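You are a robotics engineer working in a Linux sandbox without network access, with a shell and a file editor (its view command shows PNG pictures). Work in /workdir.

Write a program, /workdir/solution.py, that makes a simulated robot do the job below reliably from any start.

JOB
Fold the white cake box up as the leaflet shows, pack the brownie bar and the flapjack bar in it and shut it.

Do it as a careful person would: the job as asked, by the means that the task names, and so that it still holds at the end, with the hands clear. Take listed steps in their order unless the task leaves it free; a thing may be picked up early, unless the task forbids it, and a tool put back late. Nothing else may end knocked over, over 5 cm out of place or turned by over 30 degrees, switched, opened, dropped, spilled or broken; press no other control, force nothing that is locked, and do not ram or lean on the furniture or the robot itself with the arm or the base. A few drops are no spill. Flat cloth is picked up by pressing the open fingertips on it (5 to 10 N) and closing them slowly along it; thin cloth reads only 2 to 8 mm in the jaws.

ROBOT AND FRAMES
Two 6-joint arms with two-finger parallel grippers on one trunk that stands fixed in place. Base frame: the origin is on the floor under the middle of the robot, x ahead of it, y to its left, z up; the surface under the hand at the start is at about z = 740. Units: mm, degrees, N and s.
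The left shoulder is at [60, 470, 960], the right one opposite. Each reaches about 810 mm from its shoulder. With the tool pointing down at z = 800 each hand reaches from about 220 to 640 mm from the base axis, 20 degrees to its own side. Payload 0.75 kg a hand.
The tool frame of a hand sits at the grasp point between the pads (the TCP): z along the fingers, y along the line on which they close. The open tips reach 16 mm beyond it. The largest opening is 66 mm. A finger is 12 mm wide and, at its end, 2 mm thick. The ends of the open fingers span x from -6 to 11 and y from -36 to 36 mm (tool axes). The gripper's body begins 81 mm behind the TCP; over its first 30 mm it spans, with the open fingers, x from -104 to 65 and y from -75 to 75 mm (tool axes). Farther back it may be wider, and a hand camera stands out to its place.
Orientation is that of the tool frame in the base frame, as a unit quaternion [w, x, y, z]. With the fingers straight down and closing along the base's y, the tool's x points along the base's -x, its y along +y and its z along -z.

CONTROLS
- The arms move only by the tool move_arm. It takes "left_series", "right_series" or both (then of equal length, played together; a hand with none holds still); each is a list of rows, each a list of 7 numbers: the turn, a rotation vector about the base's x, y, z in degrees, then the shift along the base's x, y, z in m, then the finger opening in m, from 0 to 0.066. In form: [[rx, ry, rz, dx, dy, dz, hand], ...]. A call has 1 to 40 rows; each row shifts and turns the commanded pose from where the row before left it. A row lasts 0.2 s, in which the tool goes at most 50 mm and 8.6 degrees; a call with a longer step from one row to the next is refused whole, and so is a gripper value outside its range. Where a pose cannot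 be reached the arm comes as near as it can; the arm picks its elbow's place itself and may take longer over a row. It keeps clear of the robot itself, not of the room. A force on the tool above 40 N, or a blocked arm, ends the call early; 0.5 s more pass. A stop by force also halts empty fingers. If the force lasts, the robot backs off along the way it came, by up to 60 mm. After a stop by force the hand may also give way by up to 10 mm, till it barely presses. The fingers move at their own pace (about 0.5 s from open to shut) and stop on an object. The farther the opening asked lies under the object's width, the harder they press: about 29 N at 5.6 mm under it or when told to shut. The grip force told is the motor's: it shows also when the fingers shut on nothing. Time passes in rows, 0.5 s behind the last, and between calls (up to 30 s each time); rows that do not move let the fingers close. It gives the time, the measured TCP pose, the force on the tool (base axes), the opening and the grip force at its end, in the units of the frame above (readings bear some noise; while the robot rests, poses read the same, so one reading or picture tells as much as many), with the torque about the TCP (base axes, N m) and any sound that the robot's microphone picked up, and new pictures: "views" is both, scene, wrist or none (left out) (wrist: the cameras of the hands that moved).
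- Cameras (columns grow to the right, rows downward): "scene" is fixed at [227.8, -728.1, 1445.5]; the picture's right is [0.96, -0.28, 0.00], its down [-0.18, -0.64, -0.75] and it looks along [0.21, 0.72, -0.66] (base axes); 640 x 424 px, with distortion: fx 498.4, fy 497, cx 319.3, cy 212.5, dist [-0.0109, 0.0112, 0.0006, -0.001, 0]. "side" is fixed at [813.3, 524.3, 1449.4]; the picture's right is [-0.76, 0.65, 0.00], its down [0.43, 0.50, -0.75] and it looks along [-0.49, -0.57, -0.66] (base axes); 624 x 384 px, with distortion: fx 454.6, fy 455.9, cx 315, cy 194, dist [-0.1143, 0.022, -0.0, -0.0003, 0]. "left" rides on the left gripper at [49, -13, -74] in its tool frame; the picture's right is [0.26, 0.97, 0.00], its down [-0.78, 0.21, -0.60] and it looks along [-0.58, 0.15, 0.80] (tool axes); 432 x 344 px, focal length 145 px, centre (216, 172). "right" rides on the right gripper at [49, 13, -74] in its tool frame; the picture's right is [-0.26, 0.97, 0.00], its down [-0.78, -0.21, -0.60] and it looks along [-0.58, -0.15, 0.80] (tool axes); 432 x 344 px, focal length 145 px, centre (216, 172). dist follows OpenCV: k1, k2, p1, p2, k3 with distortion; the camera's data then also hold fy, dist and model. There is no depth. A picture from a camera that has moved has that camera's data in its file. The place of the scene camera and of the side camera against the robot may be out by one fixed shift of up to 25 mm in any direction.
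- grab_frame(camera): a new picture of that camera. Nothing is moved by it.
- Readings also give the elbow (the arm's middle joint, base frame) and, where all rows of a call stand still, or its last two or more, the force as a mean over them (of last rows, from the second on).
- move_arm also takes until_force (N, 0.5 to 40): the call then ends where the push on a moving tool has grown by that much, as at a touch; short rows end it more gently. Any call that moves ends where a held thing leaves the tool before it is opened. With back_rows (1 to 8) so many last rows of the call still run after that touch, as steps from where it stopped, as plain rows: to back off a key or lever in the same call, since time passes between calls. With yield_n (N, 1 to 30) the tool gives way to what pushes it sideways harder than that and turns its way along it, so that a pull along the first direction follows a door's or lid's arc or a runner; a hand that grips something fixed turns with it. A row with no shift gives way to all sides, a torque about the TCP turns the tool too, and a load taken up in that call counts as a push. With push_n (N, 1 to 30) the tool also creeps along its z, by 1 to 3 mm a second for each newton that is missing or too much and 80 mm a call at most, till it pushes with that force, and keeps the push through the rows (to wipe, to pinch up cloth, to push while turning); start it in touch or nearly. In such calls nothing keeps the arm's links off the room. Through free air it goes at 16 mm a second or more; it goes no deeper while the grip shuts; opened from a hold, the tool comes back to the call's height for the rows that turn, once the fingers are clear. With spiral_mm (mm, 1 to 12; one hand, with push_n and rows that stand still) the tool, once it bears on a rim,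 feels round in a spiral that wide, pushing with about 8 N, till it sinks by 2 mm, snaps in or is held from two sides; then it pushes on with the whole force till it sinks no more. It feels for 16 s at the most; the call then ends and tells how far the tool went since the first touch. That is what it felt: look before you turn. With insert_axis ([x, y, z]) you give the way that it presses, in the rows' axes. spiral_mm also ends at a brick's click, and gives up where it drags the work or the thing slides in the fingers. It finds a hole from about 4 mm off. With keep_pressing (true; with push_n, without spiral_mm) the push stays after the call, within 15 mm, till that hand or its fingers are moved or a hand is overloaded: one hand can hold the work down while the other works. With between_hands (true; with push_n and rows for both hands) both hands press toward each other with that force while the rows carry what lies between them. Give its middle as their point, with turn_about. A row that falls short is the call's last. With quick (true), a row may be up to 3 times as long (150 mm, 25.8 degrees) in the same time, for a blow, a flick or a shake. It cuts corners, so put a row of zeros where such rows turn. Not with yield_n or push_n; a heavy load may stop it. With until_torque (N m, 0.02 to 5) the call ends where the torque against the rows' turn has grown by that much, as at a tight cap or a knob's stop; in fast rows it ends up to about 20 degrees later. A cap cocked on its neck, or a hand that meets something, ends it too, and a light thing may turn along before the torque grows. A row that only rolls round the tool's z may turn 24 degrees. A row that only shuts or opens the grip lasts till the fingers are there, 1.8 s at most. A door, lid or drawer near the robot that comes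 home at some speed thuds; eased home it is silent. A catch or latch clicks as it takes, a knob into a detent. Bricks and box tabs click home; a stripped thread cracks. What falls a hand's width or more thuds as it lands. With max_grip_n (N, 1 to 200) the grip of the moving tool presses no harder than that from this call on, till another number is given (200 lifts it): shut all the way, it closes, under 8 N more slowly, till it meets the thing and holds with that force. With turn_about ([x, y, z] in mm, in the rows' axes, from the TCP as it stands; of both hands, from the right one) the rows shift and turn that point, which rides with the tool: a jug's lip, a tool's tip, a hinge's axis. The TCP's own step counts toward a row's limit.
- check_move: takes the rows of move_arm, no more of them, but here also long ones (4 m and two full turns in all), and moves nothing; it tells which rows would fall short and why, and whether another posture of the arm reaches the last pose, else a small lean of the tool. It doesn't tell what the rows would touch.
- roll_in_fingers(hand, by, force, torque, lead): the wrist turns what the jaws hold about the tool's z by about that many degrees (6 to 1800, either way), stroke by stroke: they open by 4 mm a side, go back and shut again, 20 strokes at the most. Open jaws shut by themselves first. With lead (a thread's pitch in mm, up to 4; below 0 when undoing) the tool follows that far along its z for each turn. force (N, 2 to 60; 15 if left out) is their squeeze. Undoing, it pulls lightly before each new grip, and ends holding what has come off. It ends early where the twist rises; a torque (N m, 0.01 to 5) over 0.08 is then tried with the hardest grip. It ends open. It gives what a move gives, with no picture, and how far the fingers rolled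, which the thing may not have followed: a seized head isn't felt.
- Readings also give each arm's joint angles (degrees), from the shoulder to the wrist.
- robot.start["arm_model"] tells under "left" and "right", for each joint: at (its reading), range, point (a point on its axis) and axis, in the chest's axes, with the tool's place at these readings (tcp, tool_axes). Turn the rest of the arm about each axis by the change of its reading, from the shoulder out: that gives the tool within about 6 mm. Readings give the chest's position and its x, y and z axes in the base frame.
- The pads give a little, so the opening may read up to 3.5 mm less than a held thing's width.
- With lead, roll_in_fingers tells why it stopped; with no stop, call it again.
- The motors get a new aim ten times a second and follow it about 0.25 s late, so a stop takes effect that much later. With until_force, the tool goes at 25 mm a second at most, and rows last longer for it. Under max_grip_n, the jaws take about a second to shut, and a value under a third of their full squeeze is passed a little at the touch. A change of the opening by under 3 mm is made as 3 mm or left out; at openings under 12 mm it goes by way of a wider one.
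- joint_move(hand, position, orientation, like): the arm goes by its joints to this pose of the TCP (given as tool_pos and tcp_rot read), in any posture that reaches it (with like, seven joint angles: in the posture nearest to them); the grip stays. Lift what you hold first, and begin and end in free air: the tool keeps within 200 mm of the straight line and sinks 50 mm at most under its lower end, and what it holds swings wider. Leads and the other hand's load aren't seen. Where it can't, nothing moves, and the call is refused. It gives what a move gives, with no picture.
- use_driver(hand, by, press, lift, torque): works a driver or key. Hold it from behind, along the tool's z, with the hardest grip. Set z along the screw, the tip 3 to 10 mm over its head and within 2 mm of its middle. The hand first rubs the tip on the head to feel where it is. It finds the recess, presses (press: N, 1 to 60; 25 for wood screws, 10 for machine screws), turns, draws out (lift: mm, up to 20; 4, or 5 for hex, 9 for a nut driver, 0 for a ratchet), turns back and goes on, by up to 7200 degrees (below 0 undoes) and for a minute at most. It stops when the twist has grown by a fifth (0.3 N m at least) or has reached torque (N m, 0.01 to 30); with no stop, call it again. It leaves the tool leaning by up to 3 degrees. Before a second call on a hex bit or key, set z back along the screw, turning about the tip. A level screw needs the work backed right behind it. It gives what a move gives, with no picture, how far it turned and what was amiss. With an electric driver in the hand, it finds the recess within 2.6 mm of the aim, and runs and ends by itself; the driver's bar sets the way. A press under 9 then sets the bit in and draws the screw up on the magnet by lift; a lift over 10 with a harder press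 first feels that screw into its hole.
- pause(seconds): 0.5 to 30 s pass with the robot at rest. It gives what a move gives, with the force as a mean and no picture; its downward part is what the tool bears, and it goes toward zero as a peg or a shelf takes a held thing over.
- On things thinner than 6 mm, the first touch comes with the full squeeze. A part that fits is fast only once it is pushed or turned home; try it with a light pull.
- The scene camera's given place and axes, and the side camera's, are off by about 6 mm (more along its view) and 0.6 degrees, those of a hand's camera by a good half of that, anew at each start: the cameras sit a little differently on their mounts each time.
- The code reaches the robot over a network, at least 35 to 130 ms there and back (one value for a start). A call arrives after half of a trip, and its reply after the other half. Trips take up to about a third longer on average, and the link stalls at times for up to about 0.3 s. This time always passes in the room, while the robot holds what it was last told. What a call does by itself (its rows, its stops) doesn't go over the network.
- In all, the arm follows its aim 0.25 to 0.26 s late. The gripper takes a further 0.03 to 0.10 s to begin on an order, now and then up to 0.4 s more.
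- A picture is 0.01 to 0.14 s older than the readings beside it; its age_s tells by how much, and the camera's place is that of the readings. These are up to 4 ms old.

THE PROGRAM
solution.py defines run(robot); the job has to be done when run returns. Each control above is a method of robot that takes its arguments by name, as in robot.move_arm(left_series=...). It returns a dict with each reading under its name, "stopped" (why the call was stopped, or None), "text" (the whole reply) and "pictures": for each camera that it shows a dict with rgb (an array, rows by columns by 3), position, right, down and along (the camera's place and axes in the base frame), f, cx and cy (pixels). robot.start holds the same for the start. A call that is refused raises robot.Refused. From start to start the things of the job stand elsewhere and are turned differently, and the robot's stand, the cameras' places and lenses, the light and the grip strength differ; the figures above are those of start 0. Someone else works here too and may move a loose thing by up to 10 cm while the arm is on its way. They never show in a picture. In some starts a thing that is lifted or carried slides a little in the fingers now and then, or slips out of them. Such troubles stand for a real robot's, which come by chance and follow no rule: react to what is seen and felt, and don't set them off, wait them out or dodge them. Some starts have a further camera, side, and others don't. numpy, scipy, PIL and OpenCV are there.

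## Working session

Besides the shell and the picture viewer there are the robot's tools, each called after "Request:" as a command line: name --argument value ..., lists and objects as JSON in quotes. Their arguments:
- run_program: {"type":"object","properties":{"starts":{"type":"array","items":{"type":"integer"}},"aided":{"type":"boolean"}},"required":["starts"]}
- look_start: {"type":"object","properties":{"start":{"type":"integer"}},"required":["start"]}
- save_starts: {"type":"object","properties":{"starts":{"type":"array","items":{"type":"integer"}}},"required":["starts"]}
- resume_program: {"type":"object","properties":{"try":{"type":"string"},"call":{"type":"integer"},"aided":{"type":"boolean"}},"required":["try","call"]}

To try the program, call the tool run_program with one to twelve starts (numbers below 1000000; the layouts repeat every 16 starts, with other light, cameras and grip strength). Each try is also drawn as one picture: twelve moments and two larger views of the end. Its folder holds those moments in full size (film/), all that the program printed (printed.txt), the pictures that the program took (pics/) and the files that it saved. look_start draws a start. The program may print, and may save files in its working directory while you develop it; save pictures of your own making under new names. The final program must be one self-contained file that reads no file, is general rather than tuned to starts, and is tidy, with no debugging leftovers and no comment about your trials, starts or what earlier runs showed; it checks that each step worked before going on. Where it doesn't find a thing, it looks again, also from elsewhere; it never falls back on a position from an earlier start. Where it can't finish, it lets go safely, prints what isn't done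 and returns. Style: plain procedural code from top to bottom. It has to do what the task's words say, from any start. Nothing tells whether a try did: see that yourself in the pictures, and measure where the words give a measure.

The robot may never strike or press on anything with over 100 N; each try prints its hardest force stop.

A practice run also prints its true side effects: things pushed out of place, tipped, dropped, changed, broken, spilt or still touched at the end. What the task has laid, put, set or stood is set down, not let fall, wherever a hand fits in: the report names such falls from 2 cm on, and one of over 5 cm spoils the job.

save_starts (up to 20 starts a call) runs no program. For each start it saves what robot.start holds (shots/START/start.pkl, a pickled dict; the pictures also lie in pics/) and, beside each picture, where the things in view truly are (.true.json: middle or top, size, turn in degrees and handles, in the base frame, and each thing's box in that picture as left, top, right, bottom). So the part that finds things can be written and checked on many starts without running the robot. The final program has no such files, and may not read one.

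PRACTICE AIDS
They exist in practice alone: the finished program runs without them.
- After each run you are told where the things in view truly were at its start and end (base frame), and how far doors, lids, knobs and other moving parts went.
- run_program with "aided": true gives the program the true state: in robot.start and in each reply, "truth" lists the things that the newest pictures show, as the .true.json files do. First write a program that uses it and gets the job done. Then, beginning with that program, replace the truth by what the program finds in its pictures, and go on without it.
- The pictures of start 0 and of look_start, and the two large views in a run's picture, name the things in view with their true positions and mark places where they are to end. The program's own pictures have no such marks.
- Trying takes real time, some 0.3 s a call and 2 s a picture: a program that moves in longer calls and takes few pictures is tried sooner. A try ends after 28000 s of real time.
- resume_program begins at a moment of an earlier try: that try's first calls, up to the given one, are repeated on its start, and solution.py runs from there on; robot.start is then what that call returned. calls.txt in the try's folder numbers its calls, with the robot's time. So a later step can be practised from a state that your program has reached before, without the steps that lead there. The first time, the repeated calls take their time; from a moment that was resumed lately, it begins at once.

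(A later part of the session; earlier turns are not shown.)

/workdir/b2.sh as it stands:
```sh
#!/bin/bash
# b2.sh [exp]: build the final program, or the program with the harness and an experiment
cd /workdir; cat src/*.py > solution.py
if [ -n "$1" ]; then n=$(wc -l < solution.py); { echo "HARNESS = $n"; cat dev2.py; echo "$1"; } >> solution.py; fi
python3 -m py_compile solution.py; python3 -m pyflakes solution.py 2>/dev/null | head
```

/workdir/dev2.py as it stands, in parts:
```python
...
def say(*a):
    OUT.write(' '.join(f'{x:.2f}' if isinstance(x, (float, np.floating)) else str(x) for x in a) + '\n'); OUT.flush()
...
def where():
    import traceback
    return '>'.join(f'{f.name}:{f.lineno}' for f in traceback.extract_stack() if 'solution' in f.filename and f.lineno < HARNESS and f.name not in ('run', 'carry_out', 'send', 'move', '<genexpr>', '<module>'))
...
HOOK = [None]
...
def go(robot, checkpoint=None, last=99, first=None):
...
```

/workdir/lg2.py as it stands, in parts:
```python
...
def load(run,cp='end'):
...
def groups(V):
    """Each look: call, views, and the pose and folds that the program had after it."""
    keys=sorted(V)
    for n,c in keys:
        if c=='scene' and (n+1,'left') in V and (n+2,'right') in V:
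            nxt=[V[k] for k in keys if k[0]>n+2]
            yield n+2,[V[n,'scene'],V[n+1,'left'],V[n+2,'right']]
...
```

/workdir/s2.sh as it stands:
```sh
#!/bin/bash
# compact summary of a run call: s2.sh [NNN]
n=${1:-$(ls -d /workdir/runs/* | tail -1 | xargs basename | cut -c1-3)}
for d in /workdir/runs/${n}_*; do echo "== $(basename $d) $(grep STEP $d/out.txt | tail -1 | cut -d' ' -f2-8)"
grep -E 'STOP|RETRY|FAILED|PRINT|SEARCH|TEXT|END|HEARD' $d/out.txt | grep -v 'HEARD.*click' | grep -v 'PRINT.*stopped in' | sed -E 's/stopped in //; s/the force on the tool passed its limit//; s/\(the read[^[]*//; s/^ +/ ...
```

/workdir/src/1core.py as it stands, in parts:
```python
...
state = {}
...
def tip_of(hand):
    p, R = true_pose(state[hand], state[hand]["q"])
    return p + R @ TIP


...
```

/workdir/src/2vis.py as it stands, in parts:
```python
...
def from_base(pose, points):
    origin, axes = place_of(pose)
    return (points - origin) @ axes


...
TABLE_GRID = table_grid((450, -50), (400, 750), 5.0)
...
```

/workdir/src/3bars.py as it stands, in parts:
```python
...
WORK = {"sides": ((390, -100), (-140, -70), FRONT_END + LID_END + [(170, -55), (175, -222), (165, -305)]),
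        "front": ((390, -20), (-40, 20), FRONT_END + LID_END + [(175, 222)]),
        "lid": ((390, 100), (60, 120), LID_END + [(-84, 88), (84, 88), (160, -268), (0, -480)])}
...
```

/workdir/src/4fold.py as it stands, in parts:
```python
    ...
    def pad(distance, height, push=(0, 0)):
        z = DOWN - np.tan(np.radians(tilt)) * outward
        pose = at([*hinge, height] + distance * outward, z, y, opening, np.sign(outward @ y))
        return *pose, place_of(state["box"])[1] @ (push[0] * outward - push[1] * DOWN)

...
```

Request:
run_program --starts '[14,16,18,22,26,29,41,44]' --aided true

```text
start 14: the program ran to its end; ended at 1094 s after 596 calls; force stops 0; side effects: none; picture: runs/068_start14/film.png
truly, at the start (base frame, mm): white cake box middle [395.0, -107.0, 741.0], turned 160.0 degrees; brownie bar middle [366.0, 159.0, 749.0], turned 84.0 degrees; white cake box inside top [395.0, -108.0, 743.0], turned 160.0 degrees; flapjack bar middle [521.0, 205.0, 749.0], turned -58.0 degrees; white cake box right front ear middle [333.0, 36.0, 741.0], turned to -0.0 degrees (shut 90.0, open 0.0); white cake box right side middle [294.0, -69.0, 741.0], turned to -0.0 degrees (shut 90.0, open 0.0); white cake box right back ear middle [255.0, -175.0, 741.0], turned to 0.0 degrees (shut 90.0, open 0.0); white cake box inner wall middle [455.0, 55.0, 741.0], turned to -0.0 degrees (shut 90.0, open 0.0); white cake box wall top middle [445.0, 28.0, 741.0], turned to -0.0 degrees (shut 90.0, open 0.0); white cake box back wall middle [356.0, -213.0, 741.0], turned to -0.0 degrees (shut 90.0, open 0.0); white cake box front wall middle [435.0, 0.0, 741.0], turned to -0.0 degrees (shut 90.0, open 0.0); white cake box right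 lid wing middle [226.0, -283.0, 741.0], turned to 0.0 degrees (shut 90.0, open 0.0); white cake box lid middle [319.0, -314.0, 741.0], turned to 0.0 degrees (shut 90.0, open 0.0); white cake box left side middle [497.0, -144.0, 741.0], turned to -0.0 degrees (shut 90.0, open 0.0); white cake box left back ear middle [458.0, -250.0, 741.0], turned to 0.0 degrees (shut 90.0, open 0.0); white cake box left front ear middle [536.0, -39.0, 741.0], turned to -0.0 degrees (shut 90.0, open 0.0)
truly, at the end (base frame, mm): white cake box middle [392.0, 99.0, 741.0], turned 180.0 degrees; brownie bar middle [391.0, 120.0, 752.0], turned 90.0 degrees; white cake box inside top [392.0, 98.0, 743.0], turned 180.0 degrees; flapjack bar middle [393.0, 59.0, 752.0], turned -91.0 degrees; white cake box wall top middle [392.0, 183.0, 794.0], turned to 93.2 degrees (shut 90.0, open 0.0); white cake box right front ear middle [340.0, 183.0, 768.0], turned to 89.6 degrees (shut 90.0, open 0.0); white cake box front wall middle [392.0, 186.0, 768.0], turned to 89.5 degrees (shut 90.0, open 0.0); white cake box lid flap middle [392.0, 175.0, 775.0], turned to 88.1 degrees (shut 90.0, open 0.0); white cake box inner wall middle [392.0, 179.0, 768.0], turned to 86.0 degrees (shut 90.0, open 0.0); white cake box left front ear middle [444.0, 183.0, 767.0], turned to 89.6 degrees (shut 90.0, open 0.0); white cake box lid middle [392.0, 92.0, 796.0], turned to 91.5 degrees (shut 90.0, open 0.0); white cake box right lid wing middle [316.0, 96.0, 775.0], turned to 92.6 degrees (shut 90.0, open 0.0); white cake box right side middle [311.0, 100.0, 768.0], turned to 90.3 degrees (shut 90.0, open 0.0); white cake box left lid wing middle [466.0, 96.0, 775.0], turned to 98.1 degrees (shut 90.0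, open 0.0); white cake box left side middle [473.0, 99.0, 768.0], turned to 91.3 degrees (shut 90.0, open 0.0); white cake box right back ear middle [340.0, 16.0, 768.0], turned to 90.0 degrees (shut 90.0, open 0.0)
truly, parts that move: white cake box right front ear turns from 90 (shut) to 0 (open) degrees: -0 at the start, -66.3 to 148.9 on the way, 89.6 at the end; white cake box right side turns from 90 (shut) to 0 (open) degrees: -0 at the start, -0 to 157.2 on the way, 90.3 at the end; white cake box right back ear turns from 90 (shut) to 0 (open) degrees: 0 at the start, -66.3 to 157.8 on the way, 90 at the end; white cake box inner wall turns from 90 (shut) to 0 (open) degrees: -0 at the start, -0 to 110.6 on the way, 86 at the end; white cake box wall top turns from 90 (shut) to 0 (open) degrees: -0 at the start, -0 to 98.3 on the way, 93.2 at the end; white cake box back wall turns from 90 (shut) to 0 (open) degrees: -0 at the start, -0.7 to 90.5 on the way, 87.6 at the end; white cake box front wall turns from 90 (shut) to 0 (open) degrees: -0 at the start, -0.1 to 90.6 on the way, 89.5 at the end; white cake box right lid wing turns from 90 (shut) to 0 (open) degrees: 0 at the start, 0 to 155.8 on the way, 92.6 at the end

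start 16: the program ran to its end; ended at 1027 s after 564 calls; force stops 0; side effects: none; picture: runs/068_start16/film.png
truly, at the start (base frame, mm): white cake box middle [415.0, -58.0, 741.0], turned -161.0 degrees; brownie bar middle [340.0, 301.0, 749.0], turned -92.0 degrees; white cake box inside top [415.0, -60.0, 743.0], turned -161.0 degrees; flapjack bar middle [527.0, 154.0, 749.0], turned -102.0 degrees; white cake box right side middle [312.0, -94.0, 741.0], turned to -0.0 degrees (shut 90.0, open 0.0); white cake box right back ear middle [349.0, -200.0, 741.0], turned to 0.0 degrees (shut 90.0, open 0.0); white cake box inner wall middle [358.0, 105.0, 741.0], turned to -0.0 degrees (shut 90.0, open 0.0); white cake box back wall middle [452.0, -165.0, 741.0], turned to -0.0 degrees (shut 90.0, open 0.0); white cake box right front ear middle [276.0, 13.0, 741.0], turned to -0.0 degrees (shut 90.0, open 0.0); white cake box wall top middle [368.0, 77.0, 741.0], turned to -0.0 degrees (shut 90.0, open 0.0); white cake box front wall middle [378.0, 49.0, 741.0], turned to -0.0 degrees (shut 90.0, open 0.0); white cake box left front ear middle [480.0, 83.0, 741.0], turned to -0.0 degrees (shut 90.0, open 0.0); white cake box right lid wing middle [396.0, -303.0, 741.0], turned to 0.0 degrees (shut 90.0, open 0.0); white cake box left side middle [517.0, -23.0, 741.0], turned to -0.0 degrees (shut 90.0, open 0.0); white cake box lid middle [487.0, -268.0, 741.0], turned to 0.0 degrees (shut 90.0, open 0.0); white cake box left back ear middle [553.0, -130.0, 741.0], turned to 0.0 degrees (shut 90.0, open 0.0)
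truly, at the end (base frame, mm): white cake box middle [402.0, 102.0, 741.0], turned 180.0 degrees; brownie bar middle [400.0, 122.0, 752.0], turned -90.0 degrees; white cake box inside top [402.0, 100.0, 743.0], turned 180.0 degrees; flapjack bar middle [398.0, 56.0, 752.0], turned -90.0 degrees; white cake box wall top middle [403.0, 186.0, 794.0], turned to 93.4 degrees (shut 90.0, open 0.0); white cake box right front ear middle [350.0, 186.0, 768.0], turned to 89.6 degrees (shut 90.0, open 0.0); white cake box front wall middle [403.0, 189.0, 768.0], turned to 89.5 degrees (shut 90.0, open 0.0); white cake box inner wall middle [402.0, 182.0, 768.0], turned to 86.6 degrees (shut 90.0, open 0.0); white cake box lid flap middle [402.0, 178.0, 772.0], turned to 86.4 degrees (shut 90.0, open 0.0); white cake box left front ear middle [454.0, 185.0, 768.0], turned to 89.6 degrees (shut 90.0, open 0.0); white cake box lid middle [402.0, 95.0, 794.0], turned to 92.5 degrees (shut 90.0, open 0.0); white cake box right lid wing middle [326.0, 99.0, 774.0], turned to 92.0 degrees (shut 90.0, open 0.0); white cake box right side middle [320.0, 103.0, 768.0], turned to 89.9 degrees (shut 90.0, open 0.0); white cake box left lid wing middle [475.0, 98.0, 774.0], turned to 99.7 degrees (shut 90.0, open 0.0); white cake box left side middle [483.0, 101.0, 768.0], turned to 90.9 degrees (shut 90.0, open 0.0); white cake box right back ear middle [349.0, 19.0, 768.0], turned to 90.0 degrees (shut 90.0, open 0.0)
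truly, parts that move: white cake box right side turns from 90 (shut) to 0 (open) degrees: -0 at the start, -0 to 156.5 on the way, 89.9 at the end; white cake box right back ear turns from 90 (shut) to 0 (open) degrees: 0 at the start, -64.2 to 159.5 on the way, 90 at the end; white cake box inner wall turns from 90 (shut) to 0 (open) degrees: -0 at the start, -0 to 111.6 on the way, 86.6 at the end; white cake box back wall turns from 90 (shut) to 0 (open) degrees: -0 at the start, -0.5 to 90.5 on the way, 87.7 at the end; white cake box right front ear turns from 90 (shut) to 0 (open) degrees: -0 at the start, -64.3 to 147.8 on the way, 89.6 at the end; white cake box wall top turns from 90 (shut) to 0 (open) degrees: -0 at the start, -0 to 97.8 on the way, 93.4 at the end; white cake box front wall turns from 90 (shut) to 0 (open) degrees: -0 at the start, -0.1 to 90.6 on the way, 89.5 at the end; white cake box left front ear turns from 90 (shut) to 0 (open) degrees: -0 at the start, -71.1 to 153.3 on the way, 89.6 at the end

start 18: the program ran to its end; ended at 1122 s after 599 calls; force stops 1, the hardest at 40 N; side effects: none; picture: runs/068_start18/film.png
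truly, at the start (base frame, mm): white cake box middle [419.0, -128.0, 741.0], turned -157.0 degrees; brownie bar middle [305.0, 115.0, 749.0], turned -108.0 degrees; white cake box inside top [419.0, -130.0, 743.0], turned -157.0 degrees; flapjack bar middle [523.0, 226.0, 749.0], turned -178.0 degrees; white cake box inner wall middle [351.0, 30.0, 741.0], turned to -0.0 degrees (shut 90.0, open 0.0); white cake box right side middle [319.0, -171.0, 741.0], turned to -0.0 degrees (shut 90.0, open 0.0); white cake box wall top middle [362.0, 3.0, 741.0], turned to -0.0 degrees (shut 90.0, open 0.0); white cake box front wall middle [374.0, -24.0, 741.0], turned to -0.0 degrees (shut 90.0, open 0.0); white cake box right front ear middle [275.0, -67.0, 741.0], turned to -0.0 degrees (shut 90.0, open 0.0); white cake box right back ear middle [364.0, -274.0, 741.0], turned to 0.0 degrees (shut 90.0, open 0.0); white cake box left front ear middle [474.0, 18.0, 741.0], turned to -0.0 degrees (shut 90.0, open 0.0); white cake box back wall middle [463.0, -232.0, 741.0], turned to -0.0 degrees (shut 90.0, open 0.0); white cake box left side middle [518.0, -86.0, 741.0], turned to -0.0 degrees (shut 90.0, open 0.0); white cake box right lid wing middle [417.0, -373.0, 741.0], turned to 0.0 degrees (shut 90.0, open 0.0); white cake box lid middle [506.0, -332.0, 741.0], turned to 0.0 degrees (shut 90.0, open 0.0); white cake box left back ear middle [562.0, -189.0, 741.0], turned to 0.0 degrees (shut 90.0, open 0.0)
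truly, at the end (base frame, mm): white cake box middle [386.0, 104.0, 741.0], turned 179.0 degrees; brownie bar middle [389.0, 126.0, 752.0], turned -90.0 degrees; white cake box inside top [386.0, 102.0, 743.0], turned 179.0 degrees; flapjack bar middle [384.0, 63.0, 752.0], turned 89.0 degrees; white cake box wall top middle [388.0, 188.0, 794.0], turned to 93.1 degrees (shut 90.0, open 0.0); white cake box right front ear middle [336.0, 188.0, 768.0], turned to 89.6 degrees (shut 90.0, open 0.0); white cake box front wall middle [388.0, 191.0, 768.0], turned to 89.5 degrees (shut 90.0, open 0.0); white cake box lid flap middle [388.0, 179.0, 775.0], turned to 88.3 degrees (shut 90.0, open 0.0); white cake box inner wall middle [388.0, 184.0, 768.0], turned to 86.1 degrees (shut 90.0, open 0.0); white cake box left front ear middle [440.0, 187.0, 768.0], turned to 89.6 degrees (shut 90.0, open 0.0); white cake box lid middle [386.0, 97.0, 796.0], turned to 91.4 degrees (shut 90.0, open 0.0); white cake box right lid wing middle [311.0, 102.0, 775.0], turned to 93.8 degrees (shut 90.0, open 0.0); white cake box right side middle [305.0, 105.0, 768.0], turned to 90.2 degrees (shut 90.0, open 0.0); white cake box left lid wing middle [460.0, 100.0, 775.0], turned to 100.1 degrees (shut 90.0, open 0.0); white cake box left side middle [468.0, 103.0, 768.0], turned to 89.8 degrees (shut 90.0, open 0.0); white cake box back wall middle [385.0, 16.0, 768.0], turned to 87.8 degrees (shut 90.0, open 0.0)
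truly, parts that move: white cake box inner wall turns from 90 (shut) to 0 (open) degrees: -0 at the start, -0 to 110.4 on the way, 86.1 at the end; white cake box right side turns from 90 (shut) to 0 (open) degrees: -0 at the start, -0 to 155.7 on the way, 90.2 at the end; white cake box wall top turns from 90 (shut) to 0 (open) degrees: -0 at the start, -0 to 97 on the way, 93.1 at the end; white cake box front wall turns from 90 (shut) to 0 (open) degrees: -0 at the start, -0.1 to 90.6 on the way, 89.5 at the end; white cake box right front ear turns from 90 (shut) to 0 (open) degrees: -0 at the start, -61.6 to 148.6 on the way, 89.6 at the end; white cake box right back ear turns from 90 (shut) to 0 (open) degrees: 0 at the start, -61.6 to 157.2 on the way, 90.7 at the end; white cake box left front ear turns from 90 (shut) to 0 (open) degrees: -0 at the start, -71.9 to 151.6 on the way, 89.6 at the end; white cake box back wall turns from 90 (shut) to 0 (open) degrees: -0 at the start, -0.4 to 90.5 on the way, 87.8 at the end

start 22: the program ran to its end; ended at 1009 s after 554 calls; force stops 7, the hardest at 40 N; side effects: none; picture: runs/068_start22/film.png
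truly, at the start (base frame, mm): white cake box middle [420.0, -283.0, 741.0], turned 141.0 degrees; brownie bar middle [363.0, 2.0, 749.0], turned -87.0 degrees; white cake box inside top [419.0, -285.0, 743.0], turned 141.0 degrees; flapjack bar middle [526.0, -28.0, 749.0], turned 71.0 degrees; white cake box right front ear middle [406.0, -128.0, 741.0], turned to -0.0 degrees (shut 90.0, open 0.0); white cake box back wall middle [349.0, -372.0, 741.0], turned to -0.0 degrees (shut 90.0, open 0.0); white cake box left side middle [504.0, -351.0, 741.0], turned to -0.0 degrees (shut 90.0, open 0.0); white cake box left back ear middle [434.0, -439.0, 741.0], turned to 0.0 degrees (shut 90.0, open 0.0); white cake box right side middle [335.0, -216.0, 741.0], turned to -0.0 degrees (shut 90.0, open 0.0); leaflet middle [505.0, -550.0, 873.0], turned -132.0 degrees; white cake box right back ear middle [265.0, -304.0, 741.0], turned to 0.0 degrees (shut 90.0, open 0.0); white cake box front wall middle [491.0, -195.0, 741.0], turned to -0.0 degrees (shut 90.0, open 0.0); white cake box left front ear middle [574.0, -263.0, 741.0], turned to -0.0 degrees (shut 90.0, open 0.0); white cake box lid middle [281.0, -456.0, 741.0], turned to 0.0 degrees (shut 90.0, open 0.0); white cake box wall top middle [509.0, -172.0, 741.0], turned to -0.0 degrees (shut 90.0, open 0.0); white cake box inner wall middle [528.0, -149.0, 741.0], turned to -0.0 degrees (shut 90.0, open 0.0)
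truly, at the end (base frame, mm): white cake box middle [418.0, -56.0, 742.0], turned 171.0 degrees; brownie bar middle [554.0, 223.0, 749.0], turned -121.0 degrees; white cake box inside top [418.0, -58.0, 743.0], turned 171.0 degrees; flapjack bar middle [622.0, 8.0, 749.0], turned 64.0 degrees; white cake box lid flap middle [369.0, -377.0, 742.0], turned to 0.1 degrees (shut 90.0, open 0.0); white cake box lid middle [385.0, -275.0, 741.0], turned to -0.0 degrees (shut 90.0, open 0.0); white cake box right lid wing middle [288.0, -263.0, 742.0], turned to 0.1 degrees (shut 90.0, open 0.0); white cake box left lid wing middle [481.0, -293.0, 742.0], turned to 0.1 degrees (shut 90.0, open 0.0); leaflet middle [505.0, -550.0, 873.0], turned -132.0 degrees; white cake box back wall middle [401.0, -168.0, 741.0], turned to -0.0 degrees (shut 90.0, open 0.0); white cake box right back ear middle [353.0, -135.0, 768.0], turned to 80.6 degrees (shut 90.0, open 0.0); white cake box left back ear middle [457.0, -146.0, 767.0], turned to 89.8 degrees (shut 90.0, open 0.0); white cake box wall top middle [437.0, 64.0, 784.0], turned to 54.3 degrees (shut 90.0, open 0.0); white cake box inner wall middle [433.0, 39.0, 797.0], turned to 56.5 degrees (shut 90.0, open 0.0); white cake box right front ear middle [380.0, 35.0, 768.0], turned to 88.2 degrees (shut 90.0, open 0.0); white cake box right side middle [338.0, -44.0, 768.0], turned to 90.0 degrees (shut 90.0, open 0.0)
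truly, parts that move: white cake box right front ear turns from 90 (shut) to 0 (open) degrees: -0 at the start, -60.2 to 149.3 on the way, 88.2 at the end; white cake box back wall turns from 90 (shut) to 0 (open) degrees: -0 at the start, -0.9 to 3.3 on the way, -0 at the end; white cake box left side turns from 90 (shut) to 0 (open) degrees: -0 at the start, -0 to 159.2 on the way, 91.8 at the end; white cake box left back ear turns from 90 (shut) to 0 (open) degrees: 0 at the start, -72.8 to 160.7 on the way, 89.8 at the end; white cake box right side turns from 90 (shut) to 0 (open) degrees: -0 at the start, -0 to 155.3 on the way, 90 at the end; white cake box right back ear turns from 90 (shut) to 0 (open) degrees: 0 at the start, -60.1 to 157.8 on the way, 80.6 at the end; white cake box front wall turns from 90 (shut) to 0 (open) degrees: -0 at the start, -0.1 to 90.5 on the way, 47.9 at the end; white cake box left front ear turns from 90 (shut) to 0 (open) degrees: -0 at the start, -72.8 to 149.9 on the way, 88.6 at the end

start 26: the program ran to its end; ended at 1104 s after 601 calls; force stops 2, the hardest at 40 N; side effects: none; picture: runs/068_start26/film.png
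truly, at the start (base frame, mm): white cake box middle [425.0, -81.0, 741.0], turned 176.0 degrees; brownie bar middle [322.0, 174.0, 749.0], turned -9.0 degrees; white cake box inside top [425.0, -83.0, 743.0], turned 176.0 degrees; flapjack bar middle [457.0, 212.0, 749.0], turned -56.0 degrees; white cake box right side middle [317.0, -73.0, 741.0], turned to -0.0 degrees (shut 90.0, open 0.0); white cake box right front ear middle [326.0, 39.0, 741.0], turned to -0.0 degrees (shut 90.0, open 0.0); white cake box right back ear middle [309.0, -185.0, 741.0], turned to 0.0 degrees (shut 90.0, open 0.0); white cake box inner wall middle [439.0, 91.0, 741.0], turned to -0.0 degrees (shut 90.0, open 0.0); white cake box wall top middle [436.0, 61.0, 741.0], turned to -0.0 degrees (shut 90.0, open 0.0); white cake box front wall middle [434.0, 32.0, 741.0], turned to -0.0 degrees (shut 90.0, open 0.0); white cake box back wall middle [417.0, -194.0, 741.0], turned to -0.0 degrees (shut 90.0, open 0.0); white cake box right lid wing middle [311.0, -298.0, 741.0], turned to 0.0 degrees (shut 90.0, open 0.0); white cake box left side middle [533.0, -90.0, 741.0], turned to -0.0 degrees (shut 90.0, open 0.0); white cake box left front ear middle [542.0, 23.0, 741.0], turned to -0.0 degrees (shut 90.0, open 0.0); white cake box lid middle [408.0, -302.0, 741.0], turned to 0.0 degrees (shut 90.0, open 0.0); white cake box left back ear middle [524.0, -202.0, 741.0], turned to 0.0 degrees (shut 90.0, open 0.0)
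truly, at the end (base frame, mm): white cake box middle [392.0, 102.0, 741.0], turned 180.0 degrees; brownie bar middle [390.0, 124.0, 752.0], turned 90.0 degrees; white cake box inside top [392.0, 100.0, 743.0], turned 180.0 degrees; flapjack bar middle [391.0, 61.0, 752.0], turned -90.0 degrees; white cake box wall top middle [392.0, 185.0, 794.0], turned to 92.7 degrees (shut 90.0, open 0.0); white cake box right front ear middle [340.0, 185.0, 768.0], turned to 89.6 degrees (shut 90.0, open 0.0); white cake box front wall middle [392.0, 188.0, 768.0], turned to 89.5 degrees (shut 90.0, open 0.0); white cake box inner wall middle [392.0, 182.0, 768.0], turned to 87.7 degrees (shut 90.0, open 0.0); white cake box lid flap middle [392.0, 177.0, 772.0], turned to 85.9 degrees (shut 90.0, open 0.0); white cake box left front ear middle [443.0, 185.0, 767.0], turned to 89.6 degrees (shut 90.0, open 0.0); white cake box lid middle [392.0, 94.0, 794.0], turned to 92.6 degrees (shut 90.0, open 0.0); white cake box right lid wing middle [316.0, 98.0, 773.0], turned to 93.0 degrees (shut 90.0, open 0.0); white cake box right side middle [310.0, 102.0, 768.0], turned to 90.6 degrees (shut 90.0, open 0.0); white cake box left lid wing middle [465.0, 98.0, 774.0], turned to 100.9 degrees (shut 90.0, open 0.0); white cake box left side middle [473.0, 101.0, 768.0], turned to 91.4 degrees (shut 90.0, open 0.0); white cake box right back ear middle [340.0, 18.0, 768.0], turned to 90.0 degrees (shut 90.0, open 0.0)
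truly, parts that move: white cake box right side turns from 90 (shut) to 0 (open) degrees: -0 at the start, -0 to 157.9 on the way, 90.6 at the end; white cake box right front ear turns from 90 (shut) to 0 (open) degrees: -0 at the start, -68.6 to 149.1 on the way, 89.6 at the end; white cake box right back ear turns from 90 (shut) to 0 (open) degrees: 0 at the start, -68.6 to 157.4 on the way, 90 at the end; white cake box inner wall turns from 90 (shut) to 0 (open) degrees: -0 at the start, -0 to 117.4 on the way, 87.7 at the end; white cake box wall top turns from 90 (shut) to 0 (open) degrees: -0 at the start, -0.6 to 97 on the way, 92.7 at the end; white cake box front wall turns from 90 (shut) to 0 (open) degrees: -0 at the start, -0.1 to 90.6 on the way, 89.5 at the end; white cake box back wall turns from 90 (shut) to 0 (open) degrees: -0 at the start, -1.5 to 90.5 on the way, 87.7 at the end; white cake box right lid wing turns from 90 (shut) to 0 (open) degrees: 0 at the start, 0 to 156.4 on the way, 93 at the end

start 29: the program ran to its end; ended at 1109 s after 568 calls; force stops 0; side effects: none; picture: runs/068_start29/film.png
truly, at the start (base frame, mm): white cake box middle [364.0, -102.0, 742.0], turned 156.0 degrees; brownie bar middle [355.0, 180.0, 749.0], turned 138.0 degrees; white cake box inside top [363.0, -104.0, 743.0], turned 156.0 degrees; flapjack bar middle [493.0, 163.0, 749.0], turned 89.0 degrees; white cake box left side middle [463.0, -146.0, 742.0], turned to -0.0 degrees (shut 90.0, open 0.0); white cake box back wall middle [318.0, -206.0, 742.0], turned to -0.0 degrees (shut 90.0, open 0.0); white cake box left back ear middle [418.0, -249.0, 742.0], turned to 0.0 degrees (shut 90.0, open 0.0); white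 cake box inner wall middle [433.0, 56.0, 742.0], turned to 0.0 degrees (shut 90.0, open 0.0); white cake box wall top middle [421.0, 29.0, 742.0], turned to 0.0 degrees (shut 90.0, open 0.0); white cake box right front ear middle [310.0, 44.0, 742.0], turned to -0.0 degrees (shut 90.0, open 0.0); white cake box front wall middle [409.0, 2.0, 742.0], turned to -0.0 degrees (shut 90.0, open 0.0); white cake box right side middle [264.0, -59.0, 742.0], turned to 0.0 degrees (shut 90.0, open 0.0); white cake box left front ear middle [508.0, -42.0, 742.0], turned to 0.0 degrees (shut 90.0, open 0.0); white cake box right back ear middle [220.0, -162.0, 742.0], turned to 0.0 degrees (shut 90.0, open 0.0); white cake box lid middle [275.0, -305.0, 741.0], turned to 0.0 degrees (shut 90.0, open 0.0); leaflet middle [659.0, -145.0, 873.0], turned -77.0 degrees
truly, at the end (base frame, mm): white cake box middle [390.0, 102.0, 741.0], turned 179.0 degrees; brownie bar middle [390.0, 119.0, 752.0], turned 89.0 degrees; white cake box inside top [390.0, 100.0, 743.0], turned 179.0 degrees; flapjack bar middle [391.0, 57.0, 752.0], turned 89.0 degrees; white cake box wall top middle [391.0, 185.0, 794.0], turned to 92.8 degrees (shut 90.0, open 0.0); white cake box right front ear middle [339.0, 186.0, 768.0], turned to 89.6 degrees (shut 90.0, open 0.0); white cake box front wall middle [391.0, 188.0, 768.0], turned to 89.5 degrees (shut 90.0, open 0.0); white cake box inner wall middle [391.0, 182.0, 768.0], turned to 87.6 degrees (shut 90.0, open 0.0); white cake box lid flap middle [391.0, 177.0, 770.0], turned to 85.3 degrees (shut 90.0, open 0.0); white cake box left front ear middle [443.0, 184.0, 767.0], turned to 89.6 degrees (shut 90.0, open 0.0); white cake box lid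 middle [390.0, 95.0, 793.0], turned to 93.2 degrees (shut 90.0, open 0.0); white cake box right side middle [309.0, 103.0, 768.0], turned to 90.5 degrees (shut 90.0, open 0.0); white cake box right lid wing middle [315.0, 98.0, 772.0], turned to 94.6 degrees (shut 90.0, open 0.0); white cake box left lid wing middle [465.0, 97.0, 773.0], turned to 97.3 degrees (shut 90.0, open 0.0); white cake box left side middle [471.0, 101.0, 768.0], turned to 91.4 degrees (shut 90.0, open 0.0); white cake box right back ear middle [337.0, 19.0, 768.0], turned to 90.0 degrees (shut 90.0, open 0.0)
truly, parts that move: white cake box left side turns from 90 (shut) to 0 (open) degrees: -0 at the start, -0 to 159 on the way, 91.4 at the end; white cake box back wall turns from 90 (shut) to 0 (open) degrees: -0 at the start, -0.9 to 90.5 on the way, 87.7 at the end; white cake box left back ear turns from 90 (shut) to 0 (open) degrees: 0 at the start, -72 to 158.7 on the way, 90 at the end; white cake box inner wall turns from 90 (shut) to 0 (open) degrees: 0 at the start, 0 to 118.1 on the way, 87.6 at the end; white cake box wall top turns from 90 (shut) to 0 (open) degrees: 0 at the start, 0 to 98.4 on the way, 92.8 at the end; white cake box right front ear turns from 90 (shut) to 0 (open) degrees: -0 at the start, -67.5 to 149.1 on the way, 89.6 at the end; white cake box front wall turns from 90 (shut) to 0 (open) degrees: -0 at the start, -0.1 to 90.5 on the way, 89.5 at the end; white cake box right side turns from 90 (shut) to 0 (open) degrees: 0 at the start, 0 to 157.5 on the way, 90.5 at the end

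start 41: the program ran to its end; ended at 346 s after 189 calls; force stops 0; side effects: none; picture: runs/068_start41/film.png
truly, at the start (base frame, mm): white cake box middle [292.0, -20.0, 741.0], turned -151.0 degrees; brownie bar middle [293.0, 217.0, 749.0], turned 57.0 degrees; white cake box inside top [293.0, -22.0, 743.0], turned -151.0 degrees; flapjack bar middle [421.0, 198.0, 749.0], turned 5.0 degrees; white cake box back wall middle [347.0, -119.0, 741.0], turned to -0.0 degrees (shut 90.0, open 0.0); white cake box right side middle [198.0, -73.0, 741.0], turned to -0.0 degrees (shut 90.0, open 0.0); white cake box right back ear middle [253.0, -171.0, 741.0], turned to 0.0 degrees (shut 90.0, open 0.0); white cake box left side middle [386.0, 33.0, 741.0], turned to -0.0 degrees (shut 90.0, open 0.0); white cake box front wall middle [236.0, 79.0, 741.0], turned to -0.0 degrees (shut 90.0, open 0.0); white cake box left back ear middle [441.0, -65.0, 741.0], turned to 0.0 degrees (shut 90.0, open 0.0); white cake box left front ear middle [330.0, 131.0, 741.0], turned to -0.0 degrees (shut 90.0, open 0.0); white cake box right front ear middle [142.0, 25.0, 741.0], turned to -0.0 degrees (shut 90.0, open 0.0); white cake box wall top middle [221.0, 105.0, 741.0], turned to -0.0 degrees (shut 90.0, open 0.0); white cake box lid middle [401.0, -213.0, 741.0], turned to 0.0 degrees (shut 90.0, open 0.0); white cake box inner wall middle [207.0, 130.0, 741.0], turned to -0.0 degrees (shut 90.0, open 0.0); white cake box right lid wing middle [317.0, -264.0, 741.0], turned to 0.0 degrees (shut 90.0, open 0.0)
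truly, at the end (base frame, mm): white cake box middle [292.0, -21.0, 742.0], turned -151.0 degrees; brownie bar middle [449.0, 361.0, 749.0], turned 143.0 degrees; white cake box inside top [293.0, -23.0, 743.0], turned -151.0 degrees; flapjack bar middle [546.0, 384.0, 749.0], turned -59.0 degrees; white cake box right lid wing middle [316.0, -265.0, 742.0], turned to 0.0 degrees (shut 90.0, open 0.0); white cake box lid flap middle [450.0, -305.0, 742.0], turned to 0.0 degrees (shut 90.0, open 0.0); white cake box lid middle [400.0, -215.0, 741.0], turned to 0.0 degrees (shut 90.0, open 0.0); white cake box right back ear middle [252.0, -172.0, 742.0], turned to 0.0 degrees (shut 90.0, open 0.0); white cake box left front ear middle [331.0, 130.0, 742.0], turned to 0.0 degrees (shut 90.0, open 0.0); white cake box left lid wing middle [487.0, -170.0, 742.0], turned to 0.0 degrees (shut 90.0, open 0.0); white cake box back wall middle [347.0, -120.0, 741.0], turned to -0.0 degrees (shut 90.0, open 0.0); white cake box inner wall middle [208.0, 129.0, 742.0], turned to -0.0 degrees (shut 90.0, open 0.0); white cake box wall top middle [222.0, 104.0, 742.0], turned to -0.0 degrees (shut 90.0, open 0.0); white cake box front wall middle [236.0, 78.0, 742.0], turned to 0.0 degrees (shut 90.0, open 0.0); leaflet middle [675.0, -229.0, 873.0], turned -99.0 degrees; white cake box left back ear middle [441.0, -67.0, 742.0], turned to 0.0 degrees (shut 90.0, open 0.0)
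truly, parts that move: white cake box back wall turns from 90 (shut) to 0 (open) degrees: -0 at the start, -0 to -0 on the way, -0 at the end; white cake box right side turns from 90 (shut) to 0 (open) degrees: -0 at the start, -0 to -0 on the way, 0 at the end; white cake box right back ear turns from 90 (shut) to 0 (open) degrees: 0 at the start, 0 to 0 on the way, 0 at the end; white cake box left side turns from 90 (shut) to 0 (open) degrees: -0 at the start, -0 to -0 on the way, 0 at the end; white cake box front wall turns from 90 (shut) to 0 (open) degrees: -0 at the start, -0 to -0 on the way, 0 at the end; white cake box left back ear turns from 90 (shut) to 0 (open) degrees: 0 at the start, 0 to 0 on the way, 0 at the end; white cake box left front ear turns from 90 (shut) to 0 (open) degrees: -0 at the start, -0 to -0 on the way, 0 at the end; white cake box right front ear turns from 90 (shut) to 0 (open) degrees: -0 at the start, -0 to -0 on the way, 0 at the end

start 44: the program ran to its end; ended at 1106 s after 580 calls; force stops 0; side effects: none; picture: runs/068_start44/film.png
truly, at the start (base frame, mm): white cake box middle [343.0, -166.0, 741.0], turned 160.0 degrees; brownie bar middle [322.0, 100.0, 749.0], turned -9.0 degrees; white cake box inside top [343.0, -167.0, 743.0], turned 160.0 degrees; flapjack bar middle [525.0, 177.0, 749.0], turned 114.0 degrees; white cake box back wall middle [304.0, -272.0, 741.0], turned to -0.0 degrees (shut 90.0, open 0.0); white cake box left back ear middle [406.0, -308.0, 741.0], turned to 0.0 degrees (shut 90.0, open 0.0); white cake box left side middle [445.0, -203.0, 741.0], turned to -0.0 degrees (shut 90.0, open 0.0); white cake box right front ear middle [280.0, -23.0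, 741.0], turned to -0.0 degrees (shut 90.0, open 0.0); white cake box right back ear middle [203.0, -234.0, 741.0], turned to 0.0 degrees (shut 90.0, open 0.0); white cake box right side middle [241.0, -129.0, 741.0], turned to -0.0 degrees (shut 90.0, open 0.0); white cake box inner wall middle [402.0, -3.0, 741.0], turned to -0.0 degrees (shut 90.0, open 0.0); white cake box wall top middle [392.0, -31.0, 741.0], turned to -0.0 degrees (shut 90.0, open 0.0); white cake box lid middle [267.0, -373.0, 741.0], turned to 0.0 degrees (shut 90.0, open 0.0); white cake box front wall middle [382.0, -59.0, 741.0], turned to -0.0 degrees (shut 90.0, open 0.0); white cake box left lid wing middle [358.0, -410.0, 741.0], turned to 0.0 degrees (shut 90.0, open 0.0); white cake box left front ear middle [483.0, -97.0, 741.0], turned to -0.0 degrees (shut 90.0, open 0.0)
truly, at the end (base frame, mm): white cake box middle [396.0, 102.0, 741.0], turned 180.0 degrees; brownie bar middle [402.0, 126.0, 752.0], turned 89.0 degrees; white cake box inside top [396.0, 100.0, 743.0], turned 180.0 degrees; flapjack bar middle [396.0, 66.0, 752.0], turned 90.0 degrees; white cake box wall top middle [396.0, 185.0, 795.0], turned to 85.6 degrees (shut 90.0, open 0.0); white cake box right front ear middle [344.0, 185.0, 768.0], turned to 89.6 degrees (shut 90.0, open 0.0); white cake box front wall middle [396.0, 188.0, 768.0], turned to 89.5 degrees (shut 90.0, open 0.0); white cake box lid flap middle [396.0, 178.0, 773.0], turned to 89.5 degrees (shut 90.0, open 0.0); white cake box inner wall middle [396.0, 182.0, 769.0], turned to 94.5 degrees (shut 90.0, open 0.0); white cake box left front ear middle [449.0, 185.0, 768.0], turned to 89.6 degrees (shut 90.0, open 0.0); white cake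 box lid middle [396.0, 97.0, 795.0], turned to 89.8 degrees (shut 90.0, open 0.0); white cake box right lid wing middle [320.0, 100.0, 774.0], turned to 92.5 degrees (shut 90.0, open 0.0); white cake box right side middle [314.0, 102.0, 768.0], turned to 89.2 degrees (shut 90.0, open 0.0); white cake box left lid wing middle [470.0, 100.0, 775.0], turned to 100.3 degrees (shut 90.0, open 0.0); white cake box left side middle [478.0, 102.0, 768.0], turned to 89.2 degrees (shut 90.0, open 0.0); white cake box right back ear middle [344.0, 18.0, 768.0], turned to 89.6 degrees (shut 90.0, open 0.0)
truly, parts that move: white cake box back wall turns from 90 (shut) to 0 (open) degrees: -0 at the start, -0.4 to 90.5 on the way, 90 at the end; white cake box left back ear turns from 90 (shut) to 0 (open) degrees: 0 at the start, -60.9 to 159.5 on the way, 93.3 at the end; white cake box left side turns from 90 (shut) to 0 (open) degrees: -0 at the start, -0 to 155.6 on the way, 89.2 at the end; white cake box right front ear turns from 90 (shut) to 0 (open) degrees: -0 at the start, -60.3 to 149.8 on the way, 89.6 at the end; white cake box right back ear turns from 90 (shut) to 0 (open) degrees: 0 at the start, -60.3 to 156.6 on the way, 89.6 at the end; white cake box right side turns from 90 (shut) to 0 (open) degrees: -0 at the start, -0 to 155.3 on the way, 89.2 at the end; white cake box inner wall turns from 90 (shut) to 0 (open) degrees: -0 at the start, -0 to 114.9 on the way, 94.5 at the end; white cake box wall top turns from 90 (shut) to 0 (open) degrees: -0 at the start, -0 to 88.2 on the way, 85.6 at the end
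```

```bash
cd /workdir; ./s2.sh 068 | grep -v '^END' | grep -vE 'RETRY (lift_flap|bring_blank 1)'
```

```text
== 068_start14 28 shut ok call 596 t=1093 cpu=2
== 068_start16 28 shut ok call 564 t=1026 cpu=2
== 068_start18 28 shut ok call 599 t=1120 cpu=2
STOP 379 lift_flap:1000 row 3 (right hand):  at 40 N [-3.  0. -1.] [-6. -4.  1.]
== 068_start22 16 roll_front FAILED call 548 t=1000 cpu=7
RETRY bring_blank 2
RETRY bring_blank 3
STOP 381 roll_front:1143>seat_tabs:1159>grip:258 row 2 (right hand):  at 40 N [-8. 12.  2.] [-5. -3.  2.]
PRINT Backing off: the left hand can't reach [416.  21. 866.]
PRINT Backing off: the left hand can't reach [419.  21. 853.]
PRINT Backing off: the left hand can't reach [422.  18. 860.]
RETRY roll_front 1
STOP 413 roll_front:1141 row 4 (left hand):  at 40 N [ 10. -10.   5.] [ 2. -1.  2.]
RETRY roll_front 2
STOP 439 roll_front:1141 row 4 (left hand):  at 40 N [ 0. -0.  3.] [ 2. -0.  4.]
RETRY roll_front 3
STOP 464 roll_front:1141 row 3 (left hand):  at 40 N [ 10. -10.   5.] [ 1. -1.  4.]
RETRY roll_front 4
STOP 490 roll_front:1141 row 4 (left hand):  at 40 N [-2.  1.  4.] [2. 0. 4.]
RETRY roll_front 5
STOP 516 roll_front:1141 row 4 (left hand):  at 40 N [ 12. -13.   6.] [2. 0. 3.]
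RETRY roll_front 6
STOP 541 roll_front:1141 row 4 (left hand):  at 40 N [ 13. -13.   5.] [ 2. -0.  4.]
STEP 16 roll_front FAILED call 548 t=1000 cpu=7 peak 40 l roll_front:1141 | 
== 068_start26 28 shut ok call 601 t=1103 cpu=2
STOP 109 lift_flap:1000 row 3 (right hand):  at 40 N [-3. -0. -0.] [-6. -3.  0.]
STOP 278 lift_flap:1001 row 11 (left hand):  at 40 N [ 6. -6.  1.] [2. 0. 3.]
== 068_start29 28 shut ok call 568 t=1107 cpu=2
== 068_start41 2 bring_blank FAILED call 183 t=337 cpu=7
PRINT Cut short: the left hand can't reach [ 392. -118.  757.]
PRINT Cut short: the left hand can't reach [ 392. -118.  757.]
RETRY bring_blank 2
PRINT Cut short: the left hand can't reach [ 392. -118.  757.]
RETRY bring_blank 3
PRINT Cut short: the left hand can't reach [ 392. -118.  757.]
RETRY bring_blank 4
PRINT Cut short: the left hand can't reach [ 392. -118.  757.]
RETRY bring_blank 5
PRINT Cut short: the left hand can't reach [ 392. -118.  757.]
RETRY bring_blank 6
PRINT Cut short: the left hand can't reach [ 392. -118.  757.]
STEP 2 bring_blank FAILED call 183 t=337 cpu=7 peak 19 l back_off:1374 | 
== 068_start44 28 shut ok call 580 t=1104 cpu=2
```

```bash
cd /workdir && grep -E 'STEP (1|2|10|15) |located' runs/068_start22/out.txt | awk '/STEP 1 /||/STEP 10/{print} /STEP 15/{f=1} f' | head -12 | cut -c1-170; python3 - <<'E'
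exec(open('lg2.py').read())
V=load('068_start22'); G=dict(groups(V)); n=[k for k in G if k<375][-1]; v=G[n][0]
room=state['room']; im=np.clip(128+room*3,0,255).astype('u1'); im=cv2.resize(cv2.cvtColor(im,8),None,fx=2,fy=2)
for part,c in zip(WORK,((0,0,255),(0,160,0),(255,0,0))):
    for p in WORK[part][2]:
        q=((state[part][:2]+p-TABLE_GRID[0,0,:2])/2.5).astype(int); cv2.circle(im,(int(q[1]),int(q[0])),3,c,-1)
im=im[::-1,::-1]; a=v['rgb'].astype('u1')[...,::-1]
cv2.imwrite('v/a.png',np.hstack([np.pad(im,((0,a.shape[0]-im.shape[0]),(0,0),(0,0))),a]))
E
```

```text
STEP 1 choose_places ok call 15 t=65 cpu=0 peak 0 l calibrate:733 |  [390. -75.   0.] [405. -40.   0.] [405.  60.   0.]
STEP 10 draw_box ok call 283 t=571 cpu=1 peak 28 l draw_box:1089>hold:967>bear:250 | 
STEP 15 raise_front ok call 368 t=712 cpu=1 peak 25 r raise_front:1117 | 
  #396 located [413.2 -46.9  -5.7] dbox [-0.2 -3.1 -0.3] bare 0.000 FW 85/82 WT 1/61 IW 61/68 | RBE=81 FW=82 WT=61 IW=68
  #400 located [413.  -46.8  -5.7] dbox [-0.  -3.2 -0.3] bare 0.000 | 
  #422 located [414.1 -48.9  -6. ] dbox [-1.1 -3.1 -1. ] bare 0.000 FW 47/50 WT 54/54 IW 57/56 | LBE=91 FW=50 WT=54 IW=56
  #426 located [413.6 -48.8  -6. ] dbox [-0.6 -3.2 -1. ] bare 0.000 | LS=92
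  #448 located [414.8 -50.3  -6.4] dbox [-0.8 -2.7 -0.6] bare 0.000 FW 46/49 WT 54/54 IW 57/56 | 
  #452 located [414.3 -50.2  -6.4] dbox [-0.3 -2.8 -0.6] bare 0.000 | 
  #473 located [415.5 -51.6  -6.9] dbox [-0.5 -3.4 -0.1] bare 0.000 FW 47/48 WT 32/54 IW 89/56 | FW=48
  #477 located [415.3 -51.4  -6.9] dbox [-0.3 -3.6 -0.1] bare 0.000 | 
  #499 located [417.1 -53.   -7.6] dbox [-1.1 -3.  -0.4] bare 0.000 FW 47/48 WT 32/54 IW 89/57 | 
```

View /workdir/v/a.png

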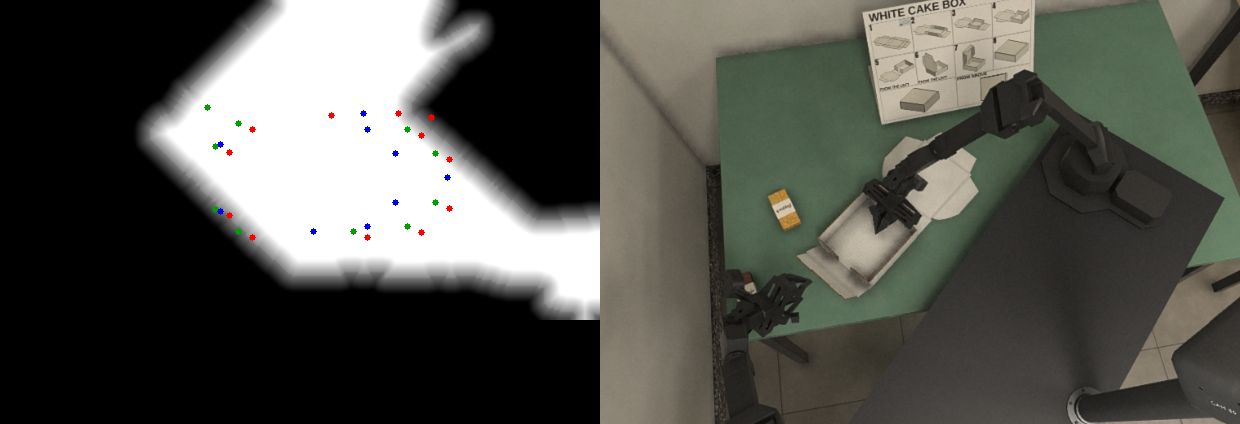

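```bash
cd /workdir && cat > /tmp/e.py <<'E'
def run(robot):
    HOOK[0] = lambda r: say(NCALL[0], where().split('>')[0], np.round(r['left_wrist_force']), np.round(r['right_wrist_force']), from_base(state['box'], tip_of('right')), np.degrees(state['left']['q'][2]).round())
    def back_off(): raise SystemExit
    G['back_off'] = back_off
    go(robot, ('068_start22', 15), last=16)
E
./b2.sh "$(cat /tmp/e.py)"; grep -E 'STEP 1[2-5]' runs/068_start22/out.txt | cut -c1-150
```

```text
STEP 12 fold_ear -1 1 ok call 313 t=635 cpu=0 peak 31 l fold_ear:1076 | RS=89 RFE=88
STEP 13 lift_flap IW ok call 340 t=674 cpu=0 peak 30 l lift_flap:1002 | IW=6
STEP 14 lift_flap IW ok call 355 t=692 cpu=0 peak 32 l lift_flap:992 | IW=10
STEP 15 raise_front ok call 368 t=712 cpu=1 peak 25 r raise_front:1117 | 
```

Request:
resume_program --try "068_start22" --call 368 --aided true

```text
start 22: the program ran to its end; ended at 731 s after 13 calls; force stops 1, the hardest at 40 N; side effects: cake box is still touched; cake box front is still touched; cake box inner is still touched; picture: runs/069_start22/film.png
truly, at the start (base frame, mm): white cake box middle [420.0, -283.0, 741.0], turned 141.0 degrees; brownie bar middle [363.0, 2.0, 749.0], turned -87.0 degrees; white cake box inside top [419.0, -285.0, 743.0], turned 141.0 degrees; flapjack bar middle [526.0, -28.0, 749.0], turned 71.0 degrees; white cake box right front ear middle [406.0, -128.0, 741.0], turned to -0.0 degrees (shut 90.0, open 0.0); white cake box back wall middle [349.0, -372.0, 741.0], turned to -0.0 degrees (shut 90.0, open 0.0); white cake box left side middle [504.0, -351.0, 741.0], turned to -0.0 degrees (shut 90.0, open 0.0); white cake box left back ear middle [434.0, -439.0, 741.0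], turned to 0.0 degrees (shut 90.0, open 0.0); white cake box right side middle [335.0, -216.0, 741.0], turned to -0.0 degrees (shut 90.0, open 0.0); leaflet middle [505.0, -550.0, 873.0], turned -132.0 degrees; white cake box right back ear middle [265.0, -304.0, 741.0], turned to 0.0 degrees (shut 90.0, open 0.0); white cake box front wall middle [491.0, -195.0, 741.0], turned to -0.0 degrees (shut 90.0, open 0.0); white cake box left front ear middle [574.0, -263.0, 741.0], turned to -0.0 degrees (shut 90.0, open 0.0); white cake box lid middle [281.0, -456.0, 741.0], turned to 0.0 degrees (shut 90.0, open 0.0); white cake box wall top middle [509.0, -172.0, 741.0], turned to -0.0 degrees (shut 90.0, open 0.0); white cake box inner wall middle [528.0, -149.0, 741.0], turned to -0.0 degrees (shut 90.0, open 0.0)
truly, at the end (base frame, mm): white cake box middle [406.0, -53.0, 742.0], turned 175.0 degrees; brownie bar middle [554.0, 223.0, 749.0], turned -121.0 degrees; white cake box inside top [406.0, -55.0, 744.0], turned 175.0 degrees; flapjack bar middle [622.0, 8.0, 749.0], turned 64.0 degrees; white cake box inner wall middle [413.0, 26.0, 772.0], turned to 111.0 degrees (shut 90.0, open 0.0); white cake box front wall middle [414.0, 33.0, 770.0], turned to 90.5 degrees (shut 90.0, open 0.0); white cake box wall top middle [414.0, 29.0, 797.0], turned to 69.0 degrees (shut 90.0, open 0.0); white cake box left front ear middle [466.0, 25.0, 770.0], turned to 90.0 degrees (shut 90.0, open 0.0); white cake box right front ear middle [362.0, 34.0, 769.0], turned to 90.0 degrees (shut 90.0, open 0.0); white cake box right back ear middle [347.0, -135.0, 768.0], turned to 84.1 degrees (shut 90.0, open 0.0); white cake box left back ear middle [452.0, -138.0, 768.0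], turned to 95.4 degrees (shut 90.0, open 0.0); white cake box back wall middle [397.0, -166.0, 741.0], turned to 0.5 degrees (shut 90.0, open 0.0); white cake box right side middle [325.0, -46.0, 769.0], turned to 90.0 degrees (shut 90.0, open 0.0); white cake box left side middle [488.0, -60.0, 769.0], turned to 89.5 degrees (shut 90.0, open 0.0); white cake box lid middle [387.0, -273.0, 741.0], turned to -0.0 degrees (shut 90.0, open 0.0); white cake box right lid wing middle [289.0, -268.0, 742.0], turned to 0.1 degrees (shut 90.0, open 0.0)
truly, parts that move: white cake box right front ear turns from 90 (shut) to 0 (open) degrees: -0 at the start, -60.2 to 149.3 on the way, 90 at the end; white cake box back wall turns from 90 (shut) to 0 (open) degrees: -0 at the start, -0.9 to 0.5 on the way, 0.5 at the end; white cake box left side turns from 90 (shut) to 0 (open) degrees: -0 at the start, -0 to 159.2 on the way, 89.5 at the end; white cake box left back ear turns from 90 (shut) to 0 (open) degrees: 0 at the start, -72.8 to 160.7 on the way, 95.4 at the end; white cake box right side turns from 90 (shut) to 0 (open) degrees: -0 at the start, -0 to 155.3 on the way, 90 at the end; white cake box right back ear turns from 90 (shut) to 0 (open) degrees: 0 at the start, -60.1 to 157.8 on the way, 84.1 at the end; white cake box front wall turns from 90 (shut) to 0 (open) degrees: -0 at the start, -0.1 to 90.5 on the way, 90.5 at the end; white cake box left front ear turns from 90 (shut) to 0 (open) degrees: -0 at the start, -72.8 to 149.9 on the way, 90 at the end
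```

```bash
cd /workdir && cut -c1-220 runs/069_start22/out.txt | head -30
```

```text
369 roll_front:1136 [ 3. -2.  5.] [ 1. -1. 25.] [ -1.7 -25.4   6.2] 105.00
370 roll_front:1137 [-9.  6.  6.] [ 2. -2. 24.] [ -2.  -25.5   6.3] 106.00
371 roll_front:1138 [-10.   8.   5.] [ 1. -0. 25.] [ -2.  -25.5   6.3] 105.00
372 roll_front:1141 [-9. 12.  4.] [ 2. -1. 25.] [ -2.  -25.5   6.3] 97.00
373 roll_front:1141 [-11.  13.   6.] [ 2. -1. 24.] [ -2.  -25.5   6.3] 92.00
374 roll_front:1141 [-12.  14.   5.] [ 2. -1. 25.] [ -2.  -25.5   6.3] 88.00
375 roll_front:1141 [-8. 12.  4.] [ 1. -1. 24.] [ -2.  -25.5   6.3] 81.00
376 roll_front:1141 [-11.  14.   4.] [ 2. -0. 25.] [ -2.  -25.5   6.3] 73.00
377 roll_front:1141 [-12.  16.   6.] [ 2. -1. 25.] [ -2.  -25.5   6.3] 63.00
378 roll_front:1141 [-12.  15.   5.] [ 1. -0. 24.] [ -2.1 -25.5   6.3] 58.00
379 roll_front:1143 [-2.  1.  4.] [ 1. -1. 24.] [ -2.  -25.4   6.3] 56.00
380 roll_front:1143 [-17.  21.   6.] [ 2.  0. 24.] [ -2.  -25.4   6.3] 55.00
  STOP 381 roll_front:1143>seat_tabs:1159>grip:258 stopped in row 2 (right hand): the force on the tool passed its limit at 40 N (the readings are [-7. 12.  2.] [-6. -4.  3.]
381 roll_front:1143 [-7. 12.  2.] [-6. -4.  3.] [ -2.  -25.4   6.3] 34.00
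  PRINT Cut short: stopped in row 2 (right hand): the force on the tool passed its limit at 40 N (the readings are from after the
END 
```

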